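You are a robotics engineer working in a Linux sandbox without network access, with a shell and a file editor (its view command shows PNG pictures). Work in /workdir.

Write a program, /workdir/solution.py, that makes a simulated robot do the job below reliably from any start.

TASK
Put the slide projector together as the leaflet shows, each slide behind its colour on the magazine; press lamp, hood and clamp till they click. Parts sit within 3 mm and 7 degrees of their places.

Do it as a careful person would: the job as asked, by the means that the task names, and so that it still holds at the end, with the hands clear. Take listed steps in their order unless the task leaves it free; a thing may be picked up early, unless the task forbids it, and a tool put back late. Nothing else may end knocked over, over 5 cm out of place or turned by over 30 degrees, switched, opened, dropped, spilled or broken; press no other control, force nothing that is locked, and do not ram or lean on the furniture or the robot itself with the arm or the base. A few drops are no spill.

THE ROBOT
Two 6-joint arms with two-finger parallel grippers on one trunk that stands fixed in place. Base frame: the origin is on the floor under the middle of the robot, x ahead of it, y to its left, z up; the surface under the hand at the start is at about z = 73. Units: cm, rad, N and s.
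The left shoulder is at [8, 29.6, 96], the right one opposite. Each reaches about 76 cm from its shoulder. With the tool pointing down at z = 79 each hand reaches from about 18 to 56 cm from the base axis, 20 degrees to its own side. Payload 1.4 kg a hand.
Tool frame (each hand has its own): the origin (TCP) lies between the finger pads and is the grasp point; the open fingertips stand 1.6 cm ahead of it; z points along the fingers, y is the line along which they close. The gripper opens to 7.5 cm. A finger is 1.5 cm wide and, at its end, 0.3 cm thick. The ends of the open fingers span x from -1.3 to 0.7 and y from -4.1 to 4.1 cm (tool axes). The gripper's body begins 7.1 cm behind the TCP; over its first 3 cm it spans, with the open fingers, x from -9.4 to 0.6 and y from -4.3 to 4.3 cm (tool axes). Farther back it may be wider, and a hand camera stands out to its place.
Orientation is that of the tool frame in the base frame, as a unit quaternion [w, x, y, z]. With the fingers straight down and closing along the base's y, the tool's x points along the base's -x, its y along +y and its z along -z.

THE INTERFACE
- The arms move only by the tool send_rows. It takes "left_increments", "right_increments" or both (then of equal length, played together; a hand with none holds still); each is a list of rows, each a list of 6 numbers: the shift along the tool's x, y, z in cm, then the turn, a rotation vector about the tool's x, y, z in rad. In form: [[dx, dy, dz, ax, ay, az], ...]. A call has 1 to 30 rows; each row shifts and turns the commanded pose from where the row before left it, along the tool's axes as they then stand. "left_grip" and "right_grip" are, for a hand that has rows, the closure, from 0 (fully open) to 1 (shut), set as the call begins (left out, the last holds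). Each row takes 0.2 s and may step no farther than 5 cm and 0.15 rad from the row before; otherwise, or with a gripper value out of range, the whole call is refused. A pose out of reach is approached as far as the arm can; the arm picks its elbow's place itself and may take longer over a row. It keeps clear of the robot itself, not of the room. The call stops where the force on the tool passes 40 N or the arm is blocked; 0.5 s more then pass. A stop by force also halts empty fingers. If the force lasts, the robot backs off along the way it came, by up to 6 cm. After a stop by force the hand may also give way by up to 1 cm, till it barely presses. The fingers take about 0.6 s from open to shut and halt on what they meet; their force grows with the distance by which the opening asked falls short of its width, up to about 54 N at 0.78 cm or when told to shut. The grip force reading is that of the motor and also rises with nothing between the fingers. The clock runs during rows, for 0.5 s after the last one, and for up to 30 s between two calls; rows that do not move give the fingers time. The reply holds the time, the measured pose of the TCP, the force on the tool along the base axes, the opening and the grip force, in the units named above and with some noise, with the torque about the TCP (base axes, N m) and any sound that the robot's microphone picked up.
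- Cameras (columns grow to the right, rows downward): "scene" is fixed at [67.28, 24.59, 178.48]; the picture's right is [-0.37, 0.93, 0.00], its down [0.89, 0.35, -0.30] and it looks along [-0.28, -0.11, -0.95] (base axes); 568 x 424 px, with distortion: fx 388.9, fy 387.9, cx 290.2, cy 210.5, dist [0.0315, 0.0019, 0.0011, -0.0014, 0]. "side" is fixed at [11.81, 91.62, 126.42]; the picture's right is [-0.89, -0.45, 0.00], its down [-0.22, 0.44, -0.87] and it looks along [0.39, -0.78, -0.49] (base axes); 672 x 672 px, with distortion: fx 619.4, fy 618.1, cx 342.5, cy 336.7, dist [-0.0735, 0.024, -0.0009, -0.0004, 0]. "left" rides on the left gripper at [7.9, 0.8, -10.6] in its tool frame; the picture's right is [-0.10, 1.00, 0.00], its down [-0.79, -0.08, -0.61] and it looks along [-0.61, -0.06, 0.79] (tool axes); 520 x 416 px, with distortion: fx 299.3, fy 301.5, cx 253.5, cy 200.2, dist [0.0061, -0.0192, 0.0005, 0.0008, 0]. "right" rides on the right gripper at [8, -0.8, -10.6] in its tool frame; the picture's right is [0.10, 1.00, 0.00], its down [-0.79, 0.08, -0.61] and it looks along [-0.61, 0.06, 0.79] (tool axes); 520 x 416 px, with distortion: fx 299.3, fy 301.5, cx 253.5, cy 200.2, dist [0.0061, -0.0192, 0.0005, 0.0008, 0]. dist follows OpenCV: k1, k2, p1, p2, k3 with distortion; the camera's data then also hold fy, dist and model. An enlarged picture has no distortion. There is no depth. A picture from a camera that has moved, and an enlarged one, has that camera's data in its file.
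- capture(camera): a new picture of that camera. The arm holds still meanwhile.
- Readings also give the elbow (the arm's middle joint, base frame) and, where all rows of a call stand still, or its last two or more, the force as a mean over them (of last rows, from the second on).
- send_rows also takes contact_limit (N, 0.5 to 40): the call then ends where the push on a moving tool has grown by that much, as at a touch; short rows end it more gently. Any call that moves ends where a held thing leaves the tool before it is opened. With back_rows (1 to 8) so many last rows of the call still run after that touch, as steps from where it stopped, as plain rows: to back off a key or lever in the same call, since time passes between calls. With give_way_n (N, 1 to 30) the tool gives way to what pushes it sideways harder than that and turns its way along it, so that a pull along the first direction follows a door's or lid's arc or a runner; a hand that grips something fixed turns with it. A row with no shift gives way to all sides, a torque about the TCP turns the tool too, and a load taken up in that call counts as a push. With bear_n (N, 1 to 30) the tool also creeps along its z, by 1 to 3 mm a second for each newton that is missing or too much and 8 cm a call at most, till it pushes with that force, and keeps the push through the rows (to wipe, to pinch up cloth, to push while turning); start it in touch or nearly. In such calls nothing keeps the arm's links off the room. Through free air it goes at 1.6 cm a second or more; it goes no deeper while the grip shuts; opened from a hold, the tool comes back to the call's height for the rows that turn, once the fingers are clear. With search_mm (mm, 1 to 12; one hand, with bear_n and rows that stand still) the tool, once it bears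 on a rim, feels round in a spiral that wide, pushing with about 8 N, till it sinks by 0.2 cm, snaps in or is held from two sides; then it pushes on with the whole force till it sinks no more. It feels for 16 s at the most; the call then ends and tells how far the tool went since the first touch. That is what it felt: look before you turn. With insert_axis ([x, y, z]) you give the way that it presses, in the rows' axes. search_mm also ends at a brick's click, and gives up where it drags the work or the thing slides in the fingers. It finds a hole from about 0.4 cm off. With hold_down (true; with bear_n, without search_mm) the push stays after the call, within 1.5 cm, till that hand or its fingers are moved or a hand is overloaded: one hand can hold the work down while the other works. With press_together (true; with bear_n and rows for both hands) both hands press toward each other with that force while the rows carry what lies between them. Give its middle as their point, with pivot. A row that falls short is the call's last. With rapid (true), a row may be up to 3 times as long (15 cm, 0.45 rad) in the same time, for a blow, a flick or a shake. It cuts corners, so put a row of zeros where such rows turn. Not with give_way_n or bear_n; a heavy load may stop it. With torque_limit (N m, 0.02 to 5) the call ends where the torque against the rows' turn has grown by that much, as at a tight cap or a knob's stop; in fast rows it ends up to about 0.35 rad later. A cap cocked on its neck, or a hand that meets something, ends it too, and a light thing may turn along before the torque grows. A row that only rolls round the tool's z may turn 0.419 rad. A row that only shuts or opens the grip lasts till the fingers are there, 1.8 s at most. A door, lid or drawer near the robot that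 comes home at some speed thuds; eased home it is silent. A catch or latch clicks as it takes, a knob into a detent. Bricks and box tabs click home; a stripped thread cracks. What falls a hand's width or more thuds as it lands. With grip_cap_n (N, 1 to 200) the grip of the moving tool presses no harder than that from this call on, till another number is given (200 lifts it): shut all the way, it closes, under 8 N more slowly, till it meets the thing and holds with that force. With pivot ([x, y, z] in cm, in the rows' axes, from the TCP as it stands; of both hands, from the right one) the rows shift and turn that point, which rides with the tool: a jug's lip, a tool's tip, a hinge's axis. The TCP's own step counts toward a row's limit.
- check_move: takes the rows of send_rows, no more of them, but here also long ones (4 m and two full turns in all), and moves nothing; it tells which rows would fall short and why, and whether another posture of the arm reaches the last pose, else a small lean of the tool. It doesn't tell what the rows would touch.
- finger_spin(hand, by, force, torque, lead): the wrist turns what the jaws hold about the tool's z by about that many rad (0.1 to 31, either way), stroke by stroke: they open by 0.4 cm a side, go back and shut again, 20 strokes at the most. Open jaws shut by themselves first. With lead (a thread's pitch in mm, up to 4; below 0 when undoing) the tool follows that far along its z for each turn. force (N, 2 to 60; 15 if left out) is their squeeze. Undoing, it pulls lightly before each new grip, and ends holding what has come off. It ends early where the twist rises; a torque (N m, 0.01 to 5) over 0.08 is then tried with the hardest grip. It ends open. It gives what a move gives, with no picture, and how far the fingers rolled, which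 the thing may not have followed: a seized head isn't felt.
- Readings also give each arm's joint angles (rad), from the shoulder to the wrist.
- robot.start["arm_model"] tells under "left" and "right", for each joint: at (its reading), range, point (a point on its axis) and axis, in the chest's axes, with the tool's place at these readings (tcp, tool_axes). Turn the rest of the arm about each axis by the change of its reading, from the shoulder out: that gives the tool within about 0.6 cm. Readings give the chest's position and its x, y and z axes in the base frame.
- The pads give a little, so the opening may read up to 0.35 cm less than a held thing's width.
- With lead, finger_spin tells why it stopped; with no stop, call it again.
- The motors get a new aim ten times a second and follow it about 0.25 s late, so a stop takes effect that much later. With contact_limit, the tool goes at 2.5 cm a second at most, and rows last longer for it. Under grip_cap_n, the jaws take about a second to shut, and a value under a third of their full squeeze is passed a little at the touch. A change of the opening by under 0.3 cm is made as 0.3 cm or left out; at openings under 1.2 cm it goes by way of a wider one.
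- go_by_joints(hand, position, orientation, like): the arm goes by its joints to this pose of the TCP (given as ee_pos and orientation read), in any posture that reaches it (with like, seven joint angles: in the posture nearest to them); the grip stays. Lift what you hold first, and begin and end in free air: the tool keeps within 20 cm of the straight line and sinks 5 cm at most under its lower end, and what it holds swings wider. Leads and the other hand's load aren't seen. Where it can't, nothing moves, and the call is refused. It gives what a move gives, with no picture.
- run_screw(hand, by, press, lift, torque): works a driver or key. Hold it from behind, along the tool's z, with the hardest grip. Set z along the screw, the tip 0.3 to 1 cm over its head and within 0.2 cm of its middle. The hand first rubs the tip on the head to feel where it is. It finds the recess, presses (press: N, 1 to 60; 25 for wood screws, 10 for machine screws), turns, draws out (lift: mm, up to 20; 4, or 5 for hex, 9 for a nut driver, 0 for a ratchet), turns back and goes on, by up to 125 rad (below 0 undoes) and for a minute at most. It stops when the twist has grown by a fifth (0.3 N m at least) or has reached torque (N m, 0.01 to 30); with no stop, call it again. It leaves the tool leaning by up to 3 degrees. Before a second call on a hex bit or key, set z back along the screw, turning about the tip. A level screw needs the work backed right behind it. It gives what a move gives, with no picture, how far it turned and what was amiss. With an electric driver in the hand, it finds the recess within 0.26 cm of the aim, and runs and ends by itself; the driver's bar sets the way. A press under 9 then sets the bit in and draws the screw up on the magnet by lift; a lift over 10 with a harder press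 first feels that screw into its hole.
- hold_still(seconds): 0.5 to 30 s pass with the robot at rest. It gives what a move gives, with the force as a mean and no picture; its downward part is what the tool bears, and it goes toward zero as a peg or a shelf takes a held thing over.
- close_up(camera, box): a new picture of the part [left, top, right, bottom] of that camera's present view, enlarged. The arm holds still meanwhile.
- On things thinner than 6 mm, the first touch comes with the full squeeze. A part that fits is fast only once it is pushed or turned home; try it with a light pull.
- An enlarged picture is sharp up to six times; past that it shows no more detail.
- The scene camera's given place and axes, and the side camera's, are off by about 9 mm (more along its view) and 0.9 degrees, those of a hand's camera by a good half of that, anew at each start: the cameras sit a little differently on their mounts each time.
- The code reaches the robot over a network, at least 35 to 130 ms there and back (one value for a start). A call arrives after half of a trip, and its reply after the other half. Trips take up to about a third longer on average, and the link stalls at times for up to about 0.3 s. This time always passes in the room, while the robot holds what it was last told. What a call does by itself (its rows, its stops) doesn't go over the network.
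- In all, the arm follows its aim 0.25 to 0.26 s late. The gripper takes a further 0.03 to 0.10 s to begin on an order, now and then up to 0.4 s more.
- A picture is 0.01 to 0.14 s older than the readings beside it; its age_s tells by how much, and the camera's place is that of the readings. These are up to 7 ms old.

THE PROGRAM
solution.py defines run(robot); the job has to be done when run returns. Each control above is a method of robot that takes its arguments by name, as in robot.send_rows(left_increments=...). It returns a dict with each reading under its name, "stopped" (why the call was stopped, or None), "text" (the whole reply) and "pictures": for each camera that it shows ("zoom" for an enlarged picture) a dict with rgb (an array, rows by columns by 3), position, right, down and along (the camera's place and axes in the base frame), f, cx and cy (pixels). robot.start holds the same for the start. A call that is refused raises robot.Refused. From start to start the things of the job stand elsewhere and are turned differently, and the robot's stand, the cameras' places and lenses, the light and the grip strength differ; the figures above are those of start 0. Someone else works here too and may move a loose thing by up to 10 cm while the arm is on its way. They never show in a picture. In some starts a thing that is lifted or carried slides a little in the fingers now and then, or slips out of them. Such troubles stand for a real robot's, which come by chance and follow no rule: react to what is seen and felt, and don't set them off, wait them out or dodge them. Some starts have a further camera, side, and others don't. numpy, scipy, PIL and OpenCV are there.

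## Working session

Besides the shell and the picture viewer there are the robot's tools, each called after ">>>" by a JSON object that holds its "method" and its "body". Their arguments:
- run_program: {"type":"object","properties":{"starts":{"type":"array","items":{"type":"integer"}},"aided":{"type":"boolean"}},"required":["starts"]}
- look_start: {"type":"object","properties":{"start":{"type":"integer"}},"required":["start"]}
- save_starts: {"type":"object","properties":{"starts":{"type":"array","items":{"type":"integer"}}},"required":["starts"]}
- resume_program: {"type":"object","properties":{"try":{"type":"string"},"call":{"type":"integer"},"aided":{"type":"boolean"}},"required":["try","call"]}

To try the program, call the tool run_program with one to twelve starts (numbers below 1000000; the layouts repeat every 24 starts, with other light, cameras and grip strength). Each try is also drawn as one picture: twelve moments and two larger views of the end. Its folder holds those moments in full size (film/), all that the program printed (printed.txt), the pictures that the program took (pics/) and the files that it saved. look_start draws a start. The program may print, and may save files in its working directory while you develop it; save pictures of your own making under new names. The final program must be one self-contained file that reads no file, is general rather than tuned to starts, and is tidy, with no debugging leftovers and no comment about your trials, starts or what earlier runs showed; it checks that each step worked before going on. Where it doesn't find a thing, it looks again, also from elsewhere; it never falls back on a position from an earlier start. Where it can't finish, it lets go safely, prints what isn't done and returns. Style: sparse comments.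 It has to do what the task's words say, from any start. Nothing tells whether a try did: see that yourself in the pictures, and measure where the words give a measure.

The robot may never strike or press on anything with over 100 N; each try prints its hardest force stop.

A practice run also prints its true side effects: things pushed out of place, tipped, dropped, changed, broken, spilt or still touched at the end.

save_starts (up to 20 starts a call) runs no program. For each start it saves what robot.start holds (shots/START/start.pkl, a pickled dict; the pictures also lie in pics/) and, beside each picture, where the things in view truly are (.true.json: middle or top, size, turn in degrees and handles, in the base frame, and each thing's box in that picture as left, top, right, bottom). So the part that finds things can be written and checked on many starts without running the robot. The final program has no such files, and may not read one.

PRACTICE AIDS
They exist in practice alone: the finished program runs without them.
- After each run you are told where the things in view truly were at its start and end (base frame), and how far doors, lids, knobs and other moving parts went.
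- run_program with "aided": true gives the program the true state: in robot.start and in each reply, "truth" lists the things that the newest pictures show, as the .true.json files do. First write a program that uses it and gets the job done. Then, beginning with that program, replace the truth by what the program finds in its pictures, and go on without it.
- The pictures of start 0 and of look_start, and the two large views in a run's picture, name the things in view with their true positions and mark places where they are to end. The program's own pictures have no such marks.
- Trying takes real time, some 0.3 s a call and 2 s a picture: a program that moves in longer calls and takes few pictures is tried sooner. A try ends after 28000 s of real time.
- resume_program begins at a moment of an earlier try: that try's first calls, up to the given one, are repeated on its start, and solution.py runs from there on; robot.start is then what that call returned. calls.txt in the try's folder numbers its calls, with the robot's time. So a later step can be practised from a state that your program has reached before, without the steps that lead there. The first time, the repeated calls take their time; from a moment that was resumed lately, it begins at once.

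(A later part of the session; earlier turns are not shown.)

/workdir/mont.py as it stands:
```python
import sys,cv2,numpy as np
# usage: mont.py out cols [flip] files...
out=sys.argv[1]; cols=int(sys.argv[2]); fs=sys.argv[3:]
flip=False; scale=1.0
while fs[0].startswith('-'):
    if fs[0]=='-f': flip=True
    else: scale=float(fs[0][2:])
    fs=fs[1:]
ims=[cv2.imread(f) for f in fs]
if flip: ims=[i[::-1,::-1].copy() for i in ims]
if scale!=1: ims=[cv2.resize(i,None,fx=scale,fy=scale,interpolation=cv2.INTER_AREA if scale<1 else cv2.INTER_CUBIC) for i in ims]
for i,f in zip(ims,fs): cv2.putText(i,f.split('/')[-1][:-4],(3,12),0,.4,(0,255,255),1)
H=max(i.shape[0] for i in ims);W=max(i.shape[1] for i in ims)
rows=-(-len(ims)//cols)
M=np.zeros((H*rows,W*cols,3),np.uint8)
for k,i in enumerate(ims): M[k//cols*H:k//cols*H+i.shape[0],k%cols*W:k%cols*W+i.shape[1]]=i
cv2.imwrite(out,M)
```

>>> {"method": "run_program", "body": {"starts": [12,13,14,15,16,17,18,19,20,21,22,23], "aided": true}}

```text
start 12: the program ran to its end; ended at 63 s after 37 calls; force stops 0; side effects: none; picture: runs/010_start12/film.png
truly, at the start (base frame, cm): slide projector middle [46.1, 6.8, 77.8], turned -85.0 degrees; lamp mirror middle [33.5, 42.1, 76.3], turned -84.0 degrees; condenser middle [43.7, 43.1, 76.3], turned -39.0 degrees; heat filter middle [35.1, 27.2, 76.3], turned -84.0 degrees; condenser middle [41.9, 31.7, 76.3], turned -144.0 degrees; projection lens middle [57.8, -8.3, 75.2], turned 4.0 degrees; slide magazine middle [42.0, -23.7, 75.1], turned -97.0 degrees; green slide middle [32.1, -22.2, 76.3], turned -97.0 degrees; red slide middle [33.2, -13.2, 76.3], turned -97.0 degrees; white slide middle [30.9, -31.1, 76.3], turned -97.0 degrees; blue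 slide middle [31.7, -25.1, 76.3], turned -97.0 degrees; yellow slide middle [32.5, -19.2, 76.3], turned -97.0 degrees; purple slide middle [31.3, -28.1, 76.3], turned -97.0 degrees; orange slide middle [32.9, -16.2, 76.3], turned -97.0 degrees; projector lamp middle [47.0, 27.4, 74.9], turned 115.0 degrees; lamp hood middle [53.2, 36.6, 78.1], turned -84.0 degrees
truly, at the end (base frame, cm): slide projector middle [46.1, 6.8, 77.8], turned -85.0 degrees; lamp mirror middle [33.5, 42.1, 76.3], turned -84.0 degrees; condenser middle [43.7, 43.1, 76.3], turned -39.0 degrees; heat filter middle [35.1, 27.2, 76.3], turned -84.0 degrees; condenser middle [41.9, 31.7, 76.3], turned -144.0 degrees; projection lens middle [57.8, -8.3, 75.2], turned 4.0 degrees; slide magazine middle [42.0, -23.7, 75.1], turned -97.0 degrees; green slide middle [32.1, -22.2, 76.3], turned -97.0 degrees; red slide middle [33.2, -13.2, 76.3], turned -97.0 degrees; white slide middle [30.9, -31.1, 76.3], turned -97.0 degrees; blue slide middle [31.7, -25.1, 76.3], turned -97.0 degrees; yellow slide middle [32.5, -19.2, 76.3], turned -97.0 degrees; purple slide middle [31.3, -28.1, 76.3], turned -97.0 degrees; orange slide middle [32.9, -16.2, 76.3], turned -97.0 degrees; projector lamp middle [47.0, 27.4, 74.9], turned 115.0 degrees; lamp hood middle [53.2, 36.6, 78.1], turned -84.0 degrees

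start 13: the program ran to its end; ended at 50 s after 31 calls; force stops 0; side effects: none; picture: runs/010_start13/film.png
truly, at the start (base frame, cm): slide projector middle [54.8, 0.6, 77.8], turned 24.0 degrees; lamp mirror middle [44.0, 37.5, 76.3], turned -90.0 degrees; condenser middle [46.3, 40.4, 76.3], turned -93.0 degrees; heat filter middle [44.0, 22.5, 76.3], turned -90.0 degrees; condenser middle [49.5, 31.8, 76.3], turned -103.0 degrees; projection lens middle [64.5, -10.1, 75.2], turned -7.0 degrees; slide magazine middle [54.0, -28.3, 75.1], turned -90.0 degrees; green slide middle [44.0, -28.0, 76.3], turned -90.0 degrees; red slide middle [44.0, -19.0, 76.3], turned -90.0 degrees; white slide middle [44.0, -37.0, 76.3], turned -90.0 degrees; blue slide middle [44.0, -31.0, 76.3], turned -90.0 degrees; yellow slide middle [44.0, -25.0, 76.3], turned -90.0 degrees; purple slide middle [44.0, -34.0, 76.3], turned -90.0 degrees; orange slide middle [44.0, -22.0, 76.3], turned -90.0 degrees; projector lamp middle [58.5, 14.4, 74.1], turned -31.0 degrees; lamp hood middle [65.7, 23.1, 78.1], turned 2.0 degrees
truly, at the end (base frame, cm): slide projector middle [54.8, 0.6, 77.8], turned 24.0 degrees; lamp mirror middle [44.0, 37.5, 76.3], turned -90.0 degrees; condenser middle [46.3, 40.4, 76.3], turned -93.0 degrees; heat filter middle [44.0, 22.5, 76.3], turned -90.0 degrees; condenser middle [49.5, 31.8, 76.3], turned -103.0 degrees; projection lens middle [64.5, -10.1, 75.2], turned -7.0 degrees; slide magazine middle [54.0, -28.3, 75.1], turned -90.0 degrees; green slide middle [44.0, -28.0, 76.3], turned -90.0 degrees; red slide middle [44.0, -19.0, 76.3], turned -90.0 degrees; white slide middle [44.0, -37.0, 76.3], turned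 -90.0 degrees; blue slide middle [44.0, -31.0, 76.3], turned -90.0 degrees; yellow slide middle [44.0, -25.0, 76.3], turned -90.0 degrees; purple slide middle [44.0, -34.0, 76.3], turned -90.0 degrees; orange slide middle [44.0, -22.0, 76.3], turned -90.0 degrees; projector lamp middle [58.5, 14.4, 74.1], turned -31.0 degrees; lamp hood middle [65.7, 23.1, 78.1], turned 2.0 degrees

start 14: the program ran to its end; ended at 49 s after 32 calls; force stops 0; side effects: none; picture: runs/010_start14/film.png
truly, at the start (base frame, cm): slide projector middle [54.0, 0.5, 77.8], turned -4.0 degrees; lamp mirror middle [44.4, 40.1, 76.3], turned -90.0 degrees; condenser middle [43.8, 37.4, 75.8], turned -102.0 degrees; heat filter middle [44.3, 25.0, 76.3], turned -90.0 degrees; condenser middle [53.6, 39.1, 76.3], turned -60.0 degrees; projection lens middle [64.9, -17.8, 76.0], turned -164.0 degrees; slide magazine middle [52.8, -27.8, 75.1], turned -91.0 degrees; green slide middle [42.8, -27.4, 76.3], turned -91.0 degrees; red slide middle [42.9, -18.4, 76.3], turned -91.0 degrees; white slide middle [42.7, -36.4, 76.3], turned -91.0 degrees; blue slide middle [42.8, -30.4, 76.3], turned -91.0 degrees; yellow slide middle [42.9, -24.4, 76.3], turned -91.0 degrees; purple slide middle [42.8, -33.4, 76.3], turned -91.0 degrees; orange slide middle [42.9, -21.4, 76.3], turned -91.0 degrees; projector lamp middle [46.3, 21.7, 74.9], turned -135.0 degrees; lamp hood middle [61.0, 22.0, 78.1], turned -130.0 degrees
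truly, at the end (base frame, cm): slide projector middle [54.0, 0.5, 77.8], turned -4.0 degrees; lamp mirror middle [44.4, 40.1, 76.3], turned -90.0 degrees; condenser middle [43.8, 37.4, 75.8], turned -102.0 degrees; heat filter middle [44.3, 25.0, 76.3], turned -90.0 degrees; condenser middle [53.6, 39.1, 76.3], turned -60.0 degrees; projection lens middle [64.9, -17.8, 76.0], turned -164.0 degrees; slide magazine middle [52.8, -27.8, 75.1], turned -91.0 degrees; green slide middle [42.8, -27.4, 76.3], turned -91.0 degrees; red slide middle [42.9, -18.4, 76.3], turned -91.0 degrees; white slide middle [42.7, -36.4, 76.3], turned -91.0 degrees; blue slide middle [42.8, -30.4, 76.3], turned -91.0 degrees; yellow slide middle [42.9, -24.4, 76.3], turned -91.0 degrees; purple slide middle [42.8, -33.4, 76.3], turned -91.0 degrees; orange slide middle [42.9, -21.4, 76.3], turned -91.0 degrees; projector lamp middle [46.3, 21.7, 74.9], turned -135.0 degrees; lamp hood middle [61.0, 22.0, 78.1], turned -130.0 degrees

start 15: the program ran to its end; ended at 64 s after 39 calls; force stops 0; side effects: none; picture: runs/010_start15/film.png
truly, at the start (base frame, cm): slide projector middle [44.5, 6.0, 77.8], turned -90.0 degrees; lamp mirror middle [34.0, 40.2, 76.3], turned -88.0 degrees; condenser middle [47.5, 34.8, 76.3], turned -9.0 degrees; heat filter middle [34.6, 25.2, 76.3], turned -88.0 degrees; condenser middle [42.4, 39.4, 76.3], turned -147.0 degrees; projection lens middle [53.5, -11.8, 75.7], turned -37.0 degrees; slide magazine middle [44.0, -23.3, 75.1], turned -90.0 degrees; green slide middle [34.0, -23.0, 76.3], turned -90.0 degrees; red slide middle [34.0, -14.0, 76.3], turned -90.0 degrees; white slide middle [34.0, -32.0, 76.3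], turned -90.0 degrees; blue slide middle [34.0, -26.0, 76.3], turned -90.0 degrees; yellow slide middle [34.0, -20.0, 76.3], turned -90.0 degrees; purple slide middle [34.0, -29.0, 76.3], turned -90.0 degrees; orange slide middle [34.0, -17.0, 76.3], turned -90.0 degrees; projector lamp middle [40.8, 25.7, 74.9], turned 81.0 degrees; lamp hood middle [62.2, 36.2, 77.9], turned 41.0 degrees
truly, at the end (base frame, cm): slide projector middle [44.5, 6.0, 77.8], turned -90.0 degrees; lamp mirror middle [34.0, 40.2, 76.3], turned -88.0 degrees; condenser middle [47.5, 34.8, 76.3], turned -9.0 degrees; heat filter middle [34.6, 25.2, 76.3], turned -88.0 degrees; condenser middle [42.4, 39.4, 76.3], turned -147.0 degrees; projection lens middle [53.5, -11.8, 75.7], turned -37.0 degrees; slide magazine middle [44.0, -23.3, 75.1], turned -90.0 degrees; green slide middle [34.0, -23.0, 76.3], turned -90.0 degrees; red slide middle [34.0, -14.0, 76.3], turned -90.0 degrees; white slide middle [34.0, -32.0, 76.3], turned -90.0 degrees; blue slide middle [34.0, -26.0, 76.3], turned -90.0 degrees; yellow slide middle [34.0, -20.0, 76.3], turned -90.0 degrees; purple slide middle [34.0, -29.0, 76.3], turned -90.0 degrees; orange slide middle [34.0, -17.0, 76.3], turned -90.0 degrees; projector lamp middle [40.8, 25.7, 74.9], turned 81.0 degrees; lamp hood middle [62.2, 36.2, 77.9], turned 41.0 degrees

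start 16: the program ran to its end; ended at 62 s after 38 calls; force stops 0; side effects: none; picture: runs/010_start16/film.png
truly, at the start (base frame, cm): slide projector middle [49.9, -0.3, 77.8], turned -92.0 degrees; lamp mirror middle [39.0, 37.5, 76.3], turned -90.0 degrees; condenser middle [50.3, 35.6, 76.3], turned 5.0 degrees; heat filter middle [39.0, 22.5, 76.3], turned -90.0 degrees; condenser middle [44.1, 44.6, 73.7], turned -161.0 degrees; projection lens middle [59.4, -25.1, 76.3], turned -93.0 degrees; slide magazine middle [49.2, -28.8, 75.1], turned -93.0 degrees; green slide middle [39.3, -27.9, 76.3], turned -93.0 degrees; red slide middle [39.8, -18.9, 76.3], turned -93.0 degrees; white slide middle [38.7, -36.9, 76.3], turned -93.0 degrees; blue slide middle [39.1, -30.9, 76.3], turned -93.0 degrees; yellow slide middle [39.4, -24.9, 76.3], turned -93.0 degrees; purple slide middle [38.9, -33.9, 76.3], turned -93.0 degrees; orange slide middle [39.6, -21.9, 76.3], turned -93.0 degrees; projector lamp middle [57.9, 15.3, 74.1], turned 127.0 degrees; lamp hood middle [65.5, 31.5, 78.0], turned -98.0 degrees
truly, at the end (base frame, cm): slide projector middle [49.9, -0.3, 77.8], turned -92.0 degrees; lamp mirror middle [39.0, 37.5, 76.3], turned -90.0 degrees; condenser middle [50.3, 35.6, 76.3], turned 5.0 degrees; heat filter middle [39.0, 22.5, 76.3], turned -90.0 degrees; condenser middle [44.1, 44.6, 73.7], turned -161.0 degrees; projection lens middle [59.4, -25.1, 76.3], turned -93.0 degrees; slide magazine middle [49.2, -28.8, 75.1], turned -93.0 degrees; green slide middle [39.3, -27.9, 76.3], turned -93.0 degrees; red slide middle [39.8, -18.9, 76.3], turned -93.0 degrees; white slide middle [38.7, -36.9, 76.3], turned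 -93.0 degrees; blue slide middle [39.1, -30.9, 76.3], turned -93.0 degrees; yellow slide middle [39.4, -24.9, 76.3], turned -93.0 degrees; purple slide middle [38.9, -33.9, 76.3], turned -93.0 degrees; orange slide middle [39.6, -21.9, 76.3], turned -93.0 degrees; projector lamp middle [57.9, 15.3, 74.1], turned 127.0 degrees; lamp hood middle [65.5, 31.5, 78.0], turned -98.0 degrees

start 17: the program ran to its end; ended at 48 s after 31 calls; force stops 0; side effects: none; picture: runs/010_start17/film.png
truly, at the start (base frame, cm): slide projector middle [53.3, 8.3, 77.8], turned -93.0 degrees; lamp mirror middle [37.8, 48.1, 76.3], turned -88.0 degrees; condenser middle [51.9, 49.9, 76.3], turned 55.0 degrees; heat filter middle [38.3, 33.1, 76.3], turned -88.0 degrees; condenser middle [53.6, 37.4, 76.3], turned 118.0 degrees; projection lens middle [59.0, -14.1, 76.3], turned -90.0 degrees; slide magazine middle [49.0, -18.3, 75.1], turned -90.0 degrees; green slide middle [39.0, -18.0, 76.3], turned -90.0 degrees; red slide middle [39.0, -9.0, 76.3], turned -90.0 degrees; white slide middle [39.0, -27.0, 76.3], turned -90.0 degrees; blue slide middle [39.0, -21.0, 76.3], turned -90.0 degrees; yellow slide middle [39.0, -15.0, 76.3], turned -90.0 degrees; purple slide middle [39.0, -24.0, 76.3], turned -90.0 degrees; orange slide middle [39.0, -12.0, 76.3], turned -90.0 degrees; projector lamp middle [35.5, 27.2, 74.1], turned -97.0 degrees; lamp hood middle [64.8, 43.2, 78.0], turned 9.0 degrees
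truly, at the end (base frame, cm): slide projector middle [53.3, 8.3, 77.8], turned -93.0 degrees; lamp mirror middle [37.8, 48.1, 76.3], turned -88.0 degrees; condenser middle [51.9, 49.9, 76.3], turned 55.0 degrees; heat filter middle [38.3, 33.1, 76.3], turned -88.0 degrees; condenser middle [53.6, 37.4, 76.3], turned 118.0 degrees; projection lens middle [59.0, -14.1, 76.3], turned -90.0 degrees; slide magazine middle [49.0, -18.3, 75.1], turned -90.0 degrees; green slide middle [39.0, -18.0, 76.3], turned -90.0 degrees; red slide middle [39.0, -9.0, 76.3], turned -90.0 degrees; white slide middle [39.0, -27.0, 76.3], turned -90.0 degrees; blue slide middle [39.0, -21.0, 76.3], turned -90.0 degrees; yellow slide middle [39.0, -15.0, 76.3], turned -90.0 degrees; purple slide middle [39.0, -24.0, 76.3], turned -90.0 degrees; orange slide middle [39.0, -12.0, 76.3], turned -90.0 degrees; projector lamp middle [35.5, 27.2, 74.1], turned -97.0 degrees; lamp hood middle [64.8, 43.2, 78.0], turned 9.0 degrees

start 18: the program ran to its end; ended at 49 s after 31 calls; force stops 0; side effects: none; picture: runs/010_start18/film.png
truly, at the start (base frame, cm): slide projector middle [54.3, 16.0, 77.8], turned -92.0 degrees; lamp mirror middle [45.3, 51.1, 76.3], turned -87.0 degrees; condenser middle [59.8, 40.7, 76.3], turned 156.0 degrees; heat filter middle [46.0, 36.2, 76.3], turned -87.0 degrees; condenser middle [55.2, 58.7, 73.7], turned -128.0 degrees; projection lens middle [67.2, -3.8, 76.0], turned 114.0 degrees; slide magazine middle [52.6, -11.9, 75.1], turned -96.0 degrees; green slide middle [42.7, -10.6, 76.3], turned -96.0 degrees; red slide middle [43.6, -1.6, 76.3], turned -96.0 degrees; white slide middle [41.8, -19.5, 76.3], turned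 -96.0 degrees; blue slide middle [42.4, -13.6, 76.3], turned -96.0 degrees; yellow slide middle [43.0, -7.6, 76.3], turned -96.0 degrees; purple slide middle [42.1, -16.6, 76.3], turned -96.0 degrees; orange slide middle [43.3, -4.6, 76.3], turned -96.0 degrees; projector lamp middle [52.0, 35.1, 74.9], turned -16.0 degrees; lamp hood middle [70.4, 46.1, 78.1], turned 103.0 degrees
truly, at the end (base frame, cm): slide projector middle [54.3, 16.0, 77.8], turned -92.0 degrees; lamp mirror middle [45.3, 51.1, 76.3], turned -87.0 degrees; condenser middle [59.8, 40.7, 76.3], turned 156.0 degrees; heat filter middle [46.0, 36.2, 76.3], turned -87.0 degrees; condenser middle [55.2, 58.7, 73.7], turned -128.0 degrees; projection lens middle [67.2, -3.8, 76.0], turned 114.0 degrees; slide magazine middle [52.6, -11.9, 75.1], turned -96.0 degrees; green slide middle [42.7, -10.6, 76.3], turned -96.0 degrees; red slide middle [43.6, -1.6, 76.3], turned -96.0 degrees; white slide middle [41.8, -19.5, 76.3], turned -96.0 degrees; blue slide middle [42.4, -13.6, 76.3], turned -96.0 degrees; yellow slide middle [43.0, -7.6, 76.3], turned -96.0 degrees; purple slide middle [42.1, -16.6, 76.3], turned -96.0 degrees; orange slide middle [43.3, -4.6, 76.3], turned -96.0 degrees; projector lamp middle [52.0, 35.1, 74.9], turned -16.0 degrees; lamp hood middle [70.4, 46.1, 78.1], turned 103.0 degrees

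start 19: the program ran to its end; ended at 60 s after 38 calls; force stops 0; side effects: none; picture: runs/010_start19/film.png
truly, at the start (base frame, cm): slide projector middle [47.8, 4.4, 77.8], turned -95.0 degrees; lamp mirror middle [34.0, 42.5, 76.3], turned -90.0 degrees; condenser middle [56.4, 45.3, 76.3], turned -140.0 degrees; heat filter middle [34.0, 27.5, 76.3], turned -90.0 degrees; condenser middle [41.3, 46.5, 75.5], turned 88.0 degrees; projection lens middle [54.0, -19.1, 76.3], turned -90.0 degrees; slide magazine middle [44.0, -23.3, 75.1], turned -90.0 degrees; green slide middle [34.0, -23.0, 76.3], turned -90.0 degrees; red slide middle [34.0, -14.0, 76.3], turned -90.0 degrees; white slide middle [34.0, -32.0, 76.3], turned -90.0 degrees; blue slide middle [34.0, -26.0, 76.3], turned -90.0 degrees; yellow slide middle [34.0, -20.0, 76.3], turned -90.0 degrees; purple slide middle [34.0, -29.0, 76.3], turned -90.0 degrees; orange slide middle [34.0, -17.0, 76.3], turned -90.0 degrees; projector lamp middle [51.8, 19.2, 74.1], turned 75.0 degrees; lamp hood middle [61.6, 34.6, 77.9], turned 172.0 degrees
truly, at the end (base frame, cm): slide projector middle [47.8, 4.4, 77.8], turned -95.0 degrees; lamp mirror middle [34.0, 42.5, 76.3], turned -90.0 degrees; condenser middle [56.4, 45.3, 76.3], turned -140.0 degrees; heat filter middle [34.0, 27.5, 76.3], turned -90.0 degrees; condenser middle [41.3, 46.5, 75.5], turned 88.0 degrees; projection lens middle [54.0, -19.1, 76.3], turned -90.0 degrees; slide magazine middle [44.0, -23.3, 75.1], turned -90.0 degrees; green slide middle [34.0, -23.0, 76.3], turned -90.0 degrees; red slide middle [34.0, -14.0, 76.3], turned -90.0 degrees; white slide middle [34.0, -32.0, 76.3], turned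 -90.0 degrees; blue slide middle [34.0, -26.0, 76.3], turned -90.0 degrees; yellow slide middle [34.0, -20.0, 76.3], turned -90.0 degrees; purple slide middle [34.0, -29.0, 76.3], turned -90.0 degrees; orange slide middle [34.0, -17.0, 76.3], turned -90.0 degrees; projector lamp middle [51.8, 19.2, 74.1], turned 75.0 degrees; lamp hood middle [61.6, 34.6, 77.9], turned 172.0 degrees

start 20: the program ran to its end; ended at 50 s after 32 calls; force stops 0; side effects: none; picture: runs/010_start20/film.png
truly, at the start (base frame, cm): slide projector middle [54.2, 0.0, 77.8], turned 161.0 degrees; lamp mirror middle [44.0, 37.5, 76.3], turned -90.0 degrees; condenser middle [59.4, 41.7, 75.5], turned 93.0 degrees; heat filter middle [44.0, 22.5, 76.3], turned -90.0 degrees; condenser middle [51.7, 33.3, 76.3], turned -123.0 degrees; projection lens middle [63.9, -24.1, 76.3], turned -90.0 degrees; slide magazine middle [54.0, -28.3, 75.1], turned -90.0 degrees; green slide middle [44.0, -28.0, 76.3], turned -90.0 degrees; red slide middle [44.0, -19.0, 76.3], turned -90.0 degrees; white slide middle [44.0, -37.0, 76.3], turned -90.0 degrees; blue slide middle [44.0, -31.0, 76.3], turned -90.0 degrees; yellow slide middle [44.0, -25.0, 76.3], turned -90.0 degrees; purple slide middle [44.0, -34.0, 76.3], turned -90.0 degrees; orange slide middle [44.0, -22.0, 76.3], turned -90.0 degrees; projector lamp middle [57.1, 15.9, 74.1], turned 150.0 degrees; lamp hood middle [64.3, 23.4, 78.1], turned -160.0 degrees
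truly, at the end (base frame, cm): slide projector middle [54.2, 0.0, 77.8], turned 161.0 degrees; lamp mirror middle [44.0, 37.5, 76.3], turned -90.0 degrees; condenser middle [59.4, 41.7, 75.5], turned 93.0 degrees; heat filter middle [44.0, 22.5, 76.3], turned -90.0 degrees; condenser middle [51.7, 33.3, 76.3], turned -123.0 degrees; projection lens middle [63.9, -24.1, 76.3], turned -90.0 degrees; slide magazine middle [54.0, -28.3, 75.1], turned -90.0 degrees; green slide middle [44.0, -28.0, 76.3], turned -90.0 degrees; red slide middle [44.0, -19.0, 76.3], turned -90.0 degrees; white slide middle [44.0, -37.0, 76.3], turned -90.0 degrees; blue slide middle [44.0, -31.0, 76.3], turned -90.0 degrees; yellow slide middle [44.0, -25.0, 76.3], turned -90.0 degrees; purple slide middle [44.0, -34.0, 76.3], turned -90.0 degrees; orange slide middle [44.0, -22.0, 76.3], turned -90.0 degrees; projector lamp middle [57.1, 15.9, 74.1], turned 150.0 degrees; lamp hood middle [64.3, 23.4, 78.1], turned -160.0 degrees

start 21: the program ran to its end; ended at 62 s after 37 calls; force stops 0; side effects: none; picture: runs/010_start21/film.png
truly, at the start (base frame, cm): slide projector middle [51.2, 1.1, 77.8], turned -97.0 degrees; lamp mirror middle [39.9, 38.4, 76.3], turned -94.0 degrees; condenser middle [46.2, 37.9, 76.3], turned -6.0 degrees; heat filter middle [38.8, 23.4, 76.3], turned -94.0 degrees; condenser middle [46.6, 27.6, 76.3], turned 137.0 degrees; projection lens middle [58.0, -23.7, 76.3], turned -90.0 degrees; slide magazine middle [48.1, -27.9, 75.1], turned -90.0 degrees; green slide middle [38.1, -27.7, 76.3], turned -90.0 degrees; red slide middle [38.1, -18.7, 76.3], turned -90.0 degrees; white slide middle [38.1, -36.7, 76.3],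 turned -90.0 degrees; blue slide middle [38.1, -30.7, 76.3], turned -90.0 degrees; yellow slide middle [38.1, -24.7, 76.3], turned -90.0 degrees; purple slide middle [38.1, -33.7, 76.3], turned -90.0 degrees; orange slide middle [38.1, -21.7, 76.3], turned -90.0 degrees; projector lamp middle [54.3, 23.9, 74.9], turned 124.0 degrees; lamp hood middle [62.0, 28.5, 78.1], turned -103.0 degrees
truly, at the end (base frame, cm): slide projector middle [51.2, 1.1, 77.8], turned -97.0 degrees; lamp mirror middle [39.9, 38.4, 76.3], turned -94.0 degrees; condenser middle [46.2, 37.9, 76.3], turned -6.0 degrees; heat filter middle [38.8, 23.4, 76.3], turned -94.0 degrees; condenser middle [46.6, 27.6, 76.3], turned 137.0 degrees; projection lens middle [58.0, -23.7, 76.3], turned -90.0 degrees; slide magazine middle [48.1, -27.9, 75.1], turned -90.0 degrees; green slide middle [38.1, -27.7, 76.3], turned -90.0 degrees; red slide middle [38.1, -18.7, 76.3], turned -90.0 degrees; white slide middle [38.1, -36.7, 76.3], turned -90.0 degrees; blue slide middle [38.1, -30.7, 76.3], turned -90.0 degrees; yellow slide middle [38.1, -24.7, 76.3], turned -90.0 degrees; purple slide middle [38.1, -33.7, 76.3], turned -90.0 degrees; orange slide middle [38.1, -21.7, 76.3], turned -90.0 degrees; projector lamp middle [54.3, 23.9, 74.9], turned 124.0 degrees; lamp hood middle [62.0, 28.5, 78.1], turned -103.0 degrees

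start 22: the program ran to its end; ended at 11 s after 13 calls; force stops 0; side effects: none; picture: runs/010_start22/film.png
truly, at the start (base frame, cm): slide projector middle [62.5, 2.4, 77.8], turned -97.0 degrees; lamp mirror middle [49.0, 37.5, 76.3], turned -90.0 degrees; condenser middle [48.6, 43.6, 73.7], turned 6.0 degrees; heat filter middle [49.0, 22.5, 76.3], turned -90.0 degrees; condenser middle [61.1, 43.8, 73.8], turned 90.0 degrees; projection lens middle [77.8, -7.6, 75.2], turned 159.0 degrees; slide magazine middle [59.0, -28.3, 75.1], turned -90.0 degrees; green slide middle [49.0, -28.0, 76.3], turned -90.0 degrees; red slide middle [49.0, -19.0, 76.3], turned -90.0 degrees; white slide middle [49.0, -37.0, 76.3], turned -90.0 degrees; blue slide middle [49.0, -31.0, 76.3], turned -90.0 degrees; yellow slide middle [49.0, -25.0, 76.3], turned -90.0 degrees; purple slide middle [49.0, -34.0, 76.3], turned -90.0 degrees; orange slide middle [49.0, -22.0, 76.3], turned -90.0 degrees; projector lamp middle [51.6, 25.5, 74.9], turned 91.0 degrees; lamp hood middle [74.2, 30.6, 78.1], turned 42.0 degrees
truly, at the end (base frame, cm): slide projector middle [62.5, 2.4, 77.8], turned -97.0 degrees; lamp mirror middle [49.0, 37.5, 76.3], turned -90.0 degrees; condenser middle [48.6, 43.6, 73.7], turned 6.0 degrees; heat filter middle [49.0, 22.5, 76.3], turned -90.0 degrees; condenser middle [61.1, 43.8, 73.8], turned 90.0 degrees; projection lens middle [77.8, -7.6, 75.2], turned 159.0 degrees; slide magazine middle [59.0, -28.3, 75.1], turned -90.0 degrees; green slide middle [49.0, -28.0, 76.3], turned -90.0 degrees; red slide middle [49.0, -19.0, 76.3], turned -90.0 degrees; white slide middle [49.0, -37.0, 76.3], turned -90.0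 degrees; blue slide middle [49.0, -31.0, 76.3], turned -90.0 degrees; yellow slide middle [49.0, -25.0, 76.3], turned -90.0 degrees; purple slide middle [49.0, -34.0, 76.3], turned -90.0 degrees; orange slide middle [49.0, -22.0, 76.3], turned -90.0 degrees; projector lamp middle [51.6, 25.5, 74.9], turned 91.0 degrees; lamp hood middle [74.2, 30.6, 78.1], turned 42.0 degrees

start 23: the program ran to its end; ended at 51 s after 31 calls; force stops 0; side effects: none; picture: runs/010_start23/film.png
truly, at the start (base frame, cm): slide projector middle [55.0, 11.3, 77.8], turned -172.0 degrees; lamp mirror middle [44.7, 46.3, 76.3], turned -93.0 degrees; condenser middle [58.2, 37.1, 76.3], turned -164.0 degrees; heat filter middle [44.0, 31.3, 76.3], turned -93.0 degrees; condenser middle [54.0, 48.8, 76.3], turned 52.0 degrees; projection lens middle [64.2, -12.6, 76.3], turned -92.0 degrees; slide magazine middle [54.1, -16.4, 75.1], turned -92.0 degrees; green slide middle [44.1, -15.7, 76.3], turned -92.0 degrees; red slide middle [44.5, -6.7, 76.3], turned -92.0 degrees; white slide middle [43.8, -24.7, 76.3], turned -92.0 degrees; blue slide middle [44.0, -18.7, 76.3], turned -92.0 degrees; yellow slide middle [44.2, -12.7, 76.3], turned -92.0 degrees; purple slide middle [43.9, -21.7, 76.3], turned -92.0 degrees; orange slide middle [44.4, -9.7, 76.3], turned -92.0 degrees; projector lamp middle [54.1, 33.3, 76.8], turned -93.0 degrees; lamp hood middle [66.4, 38.0, 78.1], turned 93.0 degrees
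truly, at the end (base frame, cm): slide projector middle [55.0, 11.3, 77.8], turned -172.0 degrees; lamp mirror middle [44.7, 46.3, 76.3], turned -93.0 degrees; condenser middle [58.2, 37.1, 76.3], turned -164.0 degrees; heat filter middle [44.0, 31.3, 76.3], turned -93.0 degrees; condenser middle [54.0, 48.8, 76.3], turned 52.0 degrees; projection lens middle [64.2, -12.6, 76.3], turned -92.0 degrees; slide magazine middle [54.1, -16.4, 75.1], turned -92.0 degrees; green slide middle [44.1, -15.7, 76.3], turned -92.0 degrees; red slide middle [44.5, -6.7, 76.3], turned -92.0 degrees; white slide middle [43.8, -24.7, 76.3], turned -92.0 degrees; blue slide middle [44.0, -18.7, 76.3], turned -92.0 degrees; yellow slide middle [44.2, -12.7, 76.3], turned -92.0 degrees; purple slide middle [43.9, -21.7, 76.3], turned -92.0 degrees; orange slide middle [44.4, -9.7, 76.3], turned -92.0 degrees; projector lamp middle [54.1, 33.3, 76.8], turned -93.0 degrees; lamp hood middle [66.4, 38.0, 78.1], turned 93.0 degrees
```

```bash
cd /workdir
ls runs/009_start1/pics | grep png | tr '\n' ' '; python mont.py v/a.png 5 -s0.6 runs/009_start1/pics/*zoom.png
```

```text
000_left.png 000_right.png 000_scene.png 000_side.png 004_scene.png 005_zoom.png 006_zoom.png 007_zoom.png 008_zoom.png 009_zoom.png 010_zoom.png 011_zoom.png 012_zoom.png 016_zoom.png 020_zoom.png 024_zoom.png 027_zoom.png 033_zoom.png 036_zoom.png 
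```

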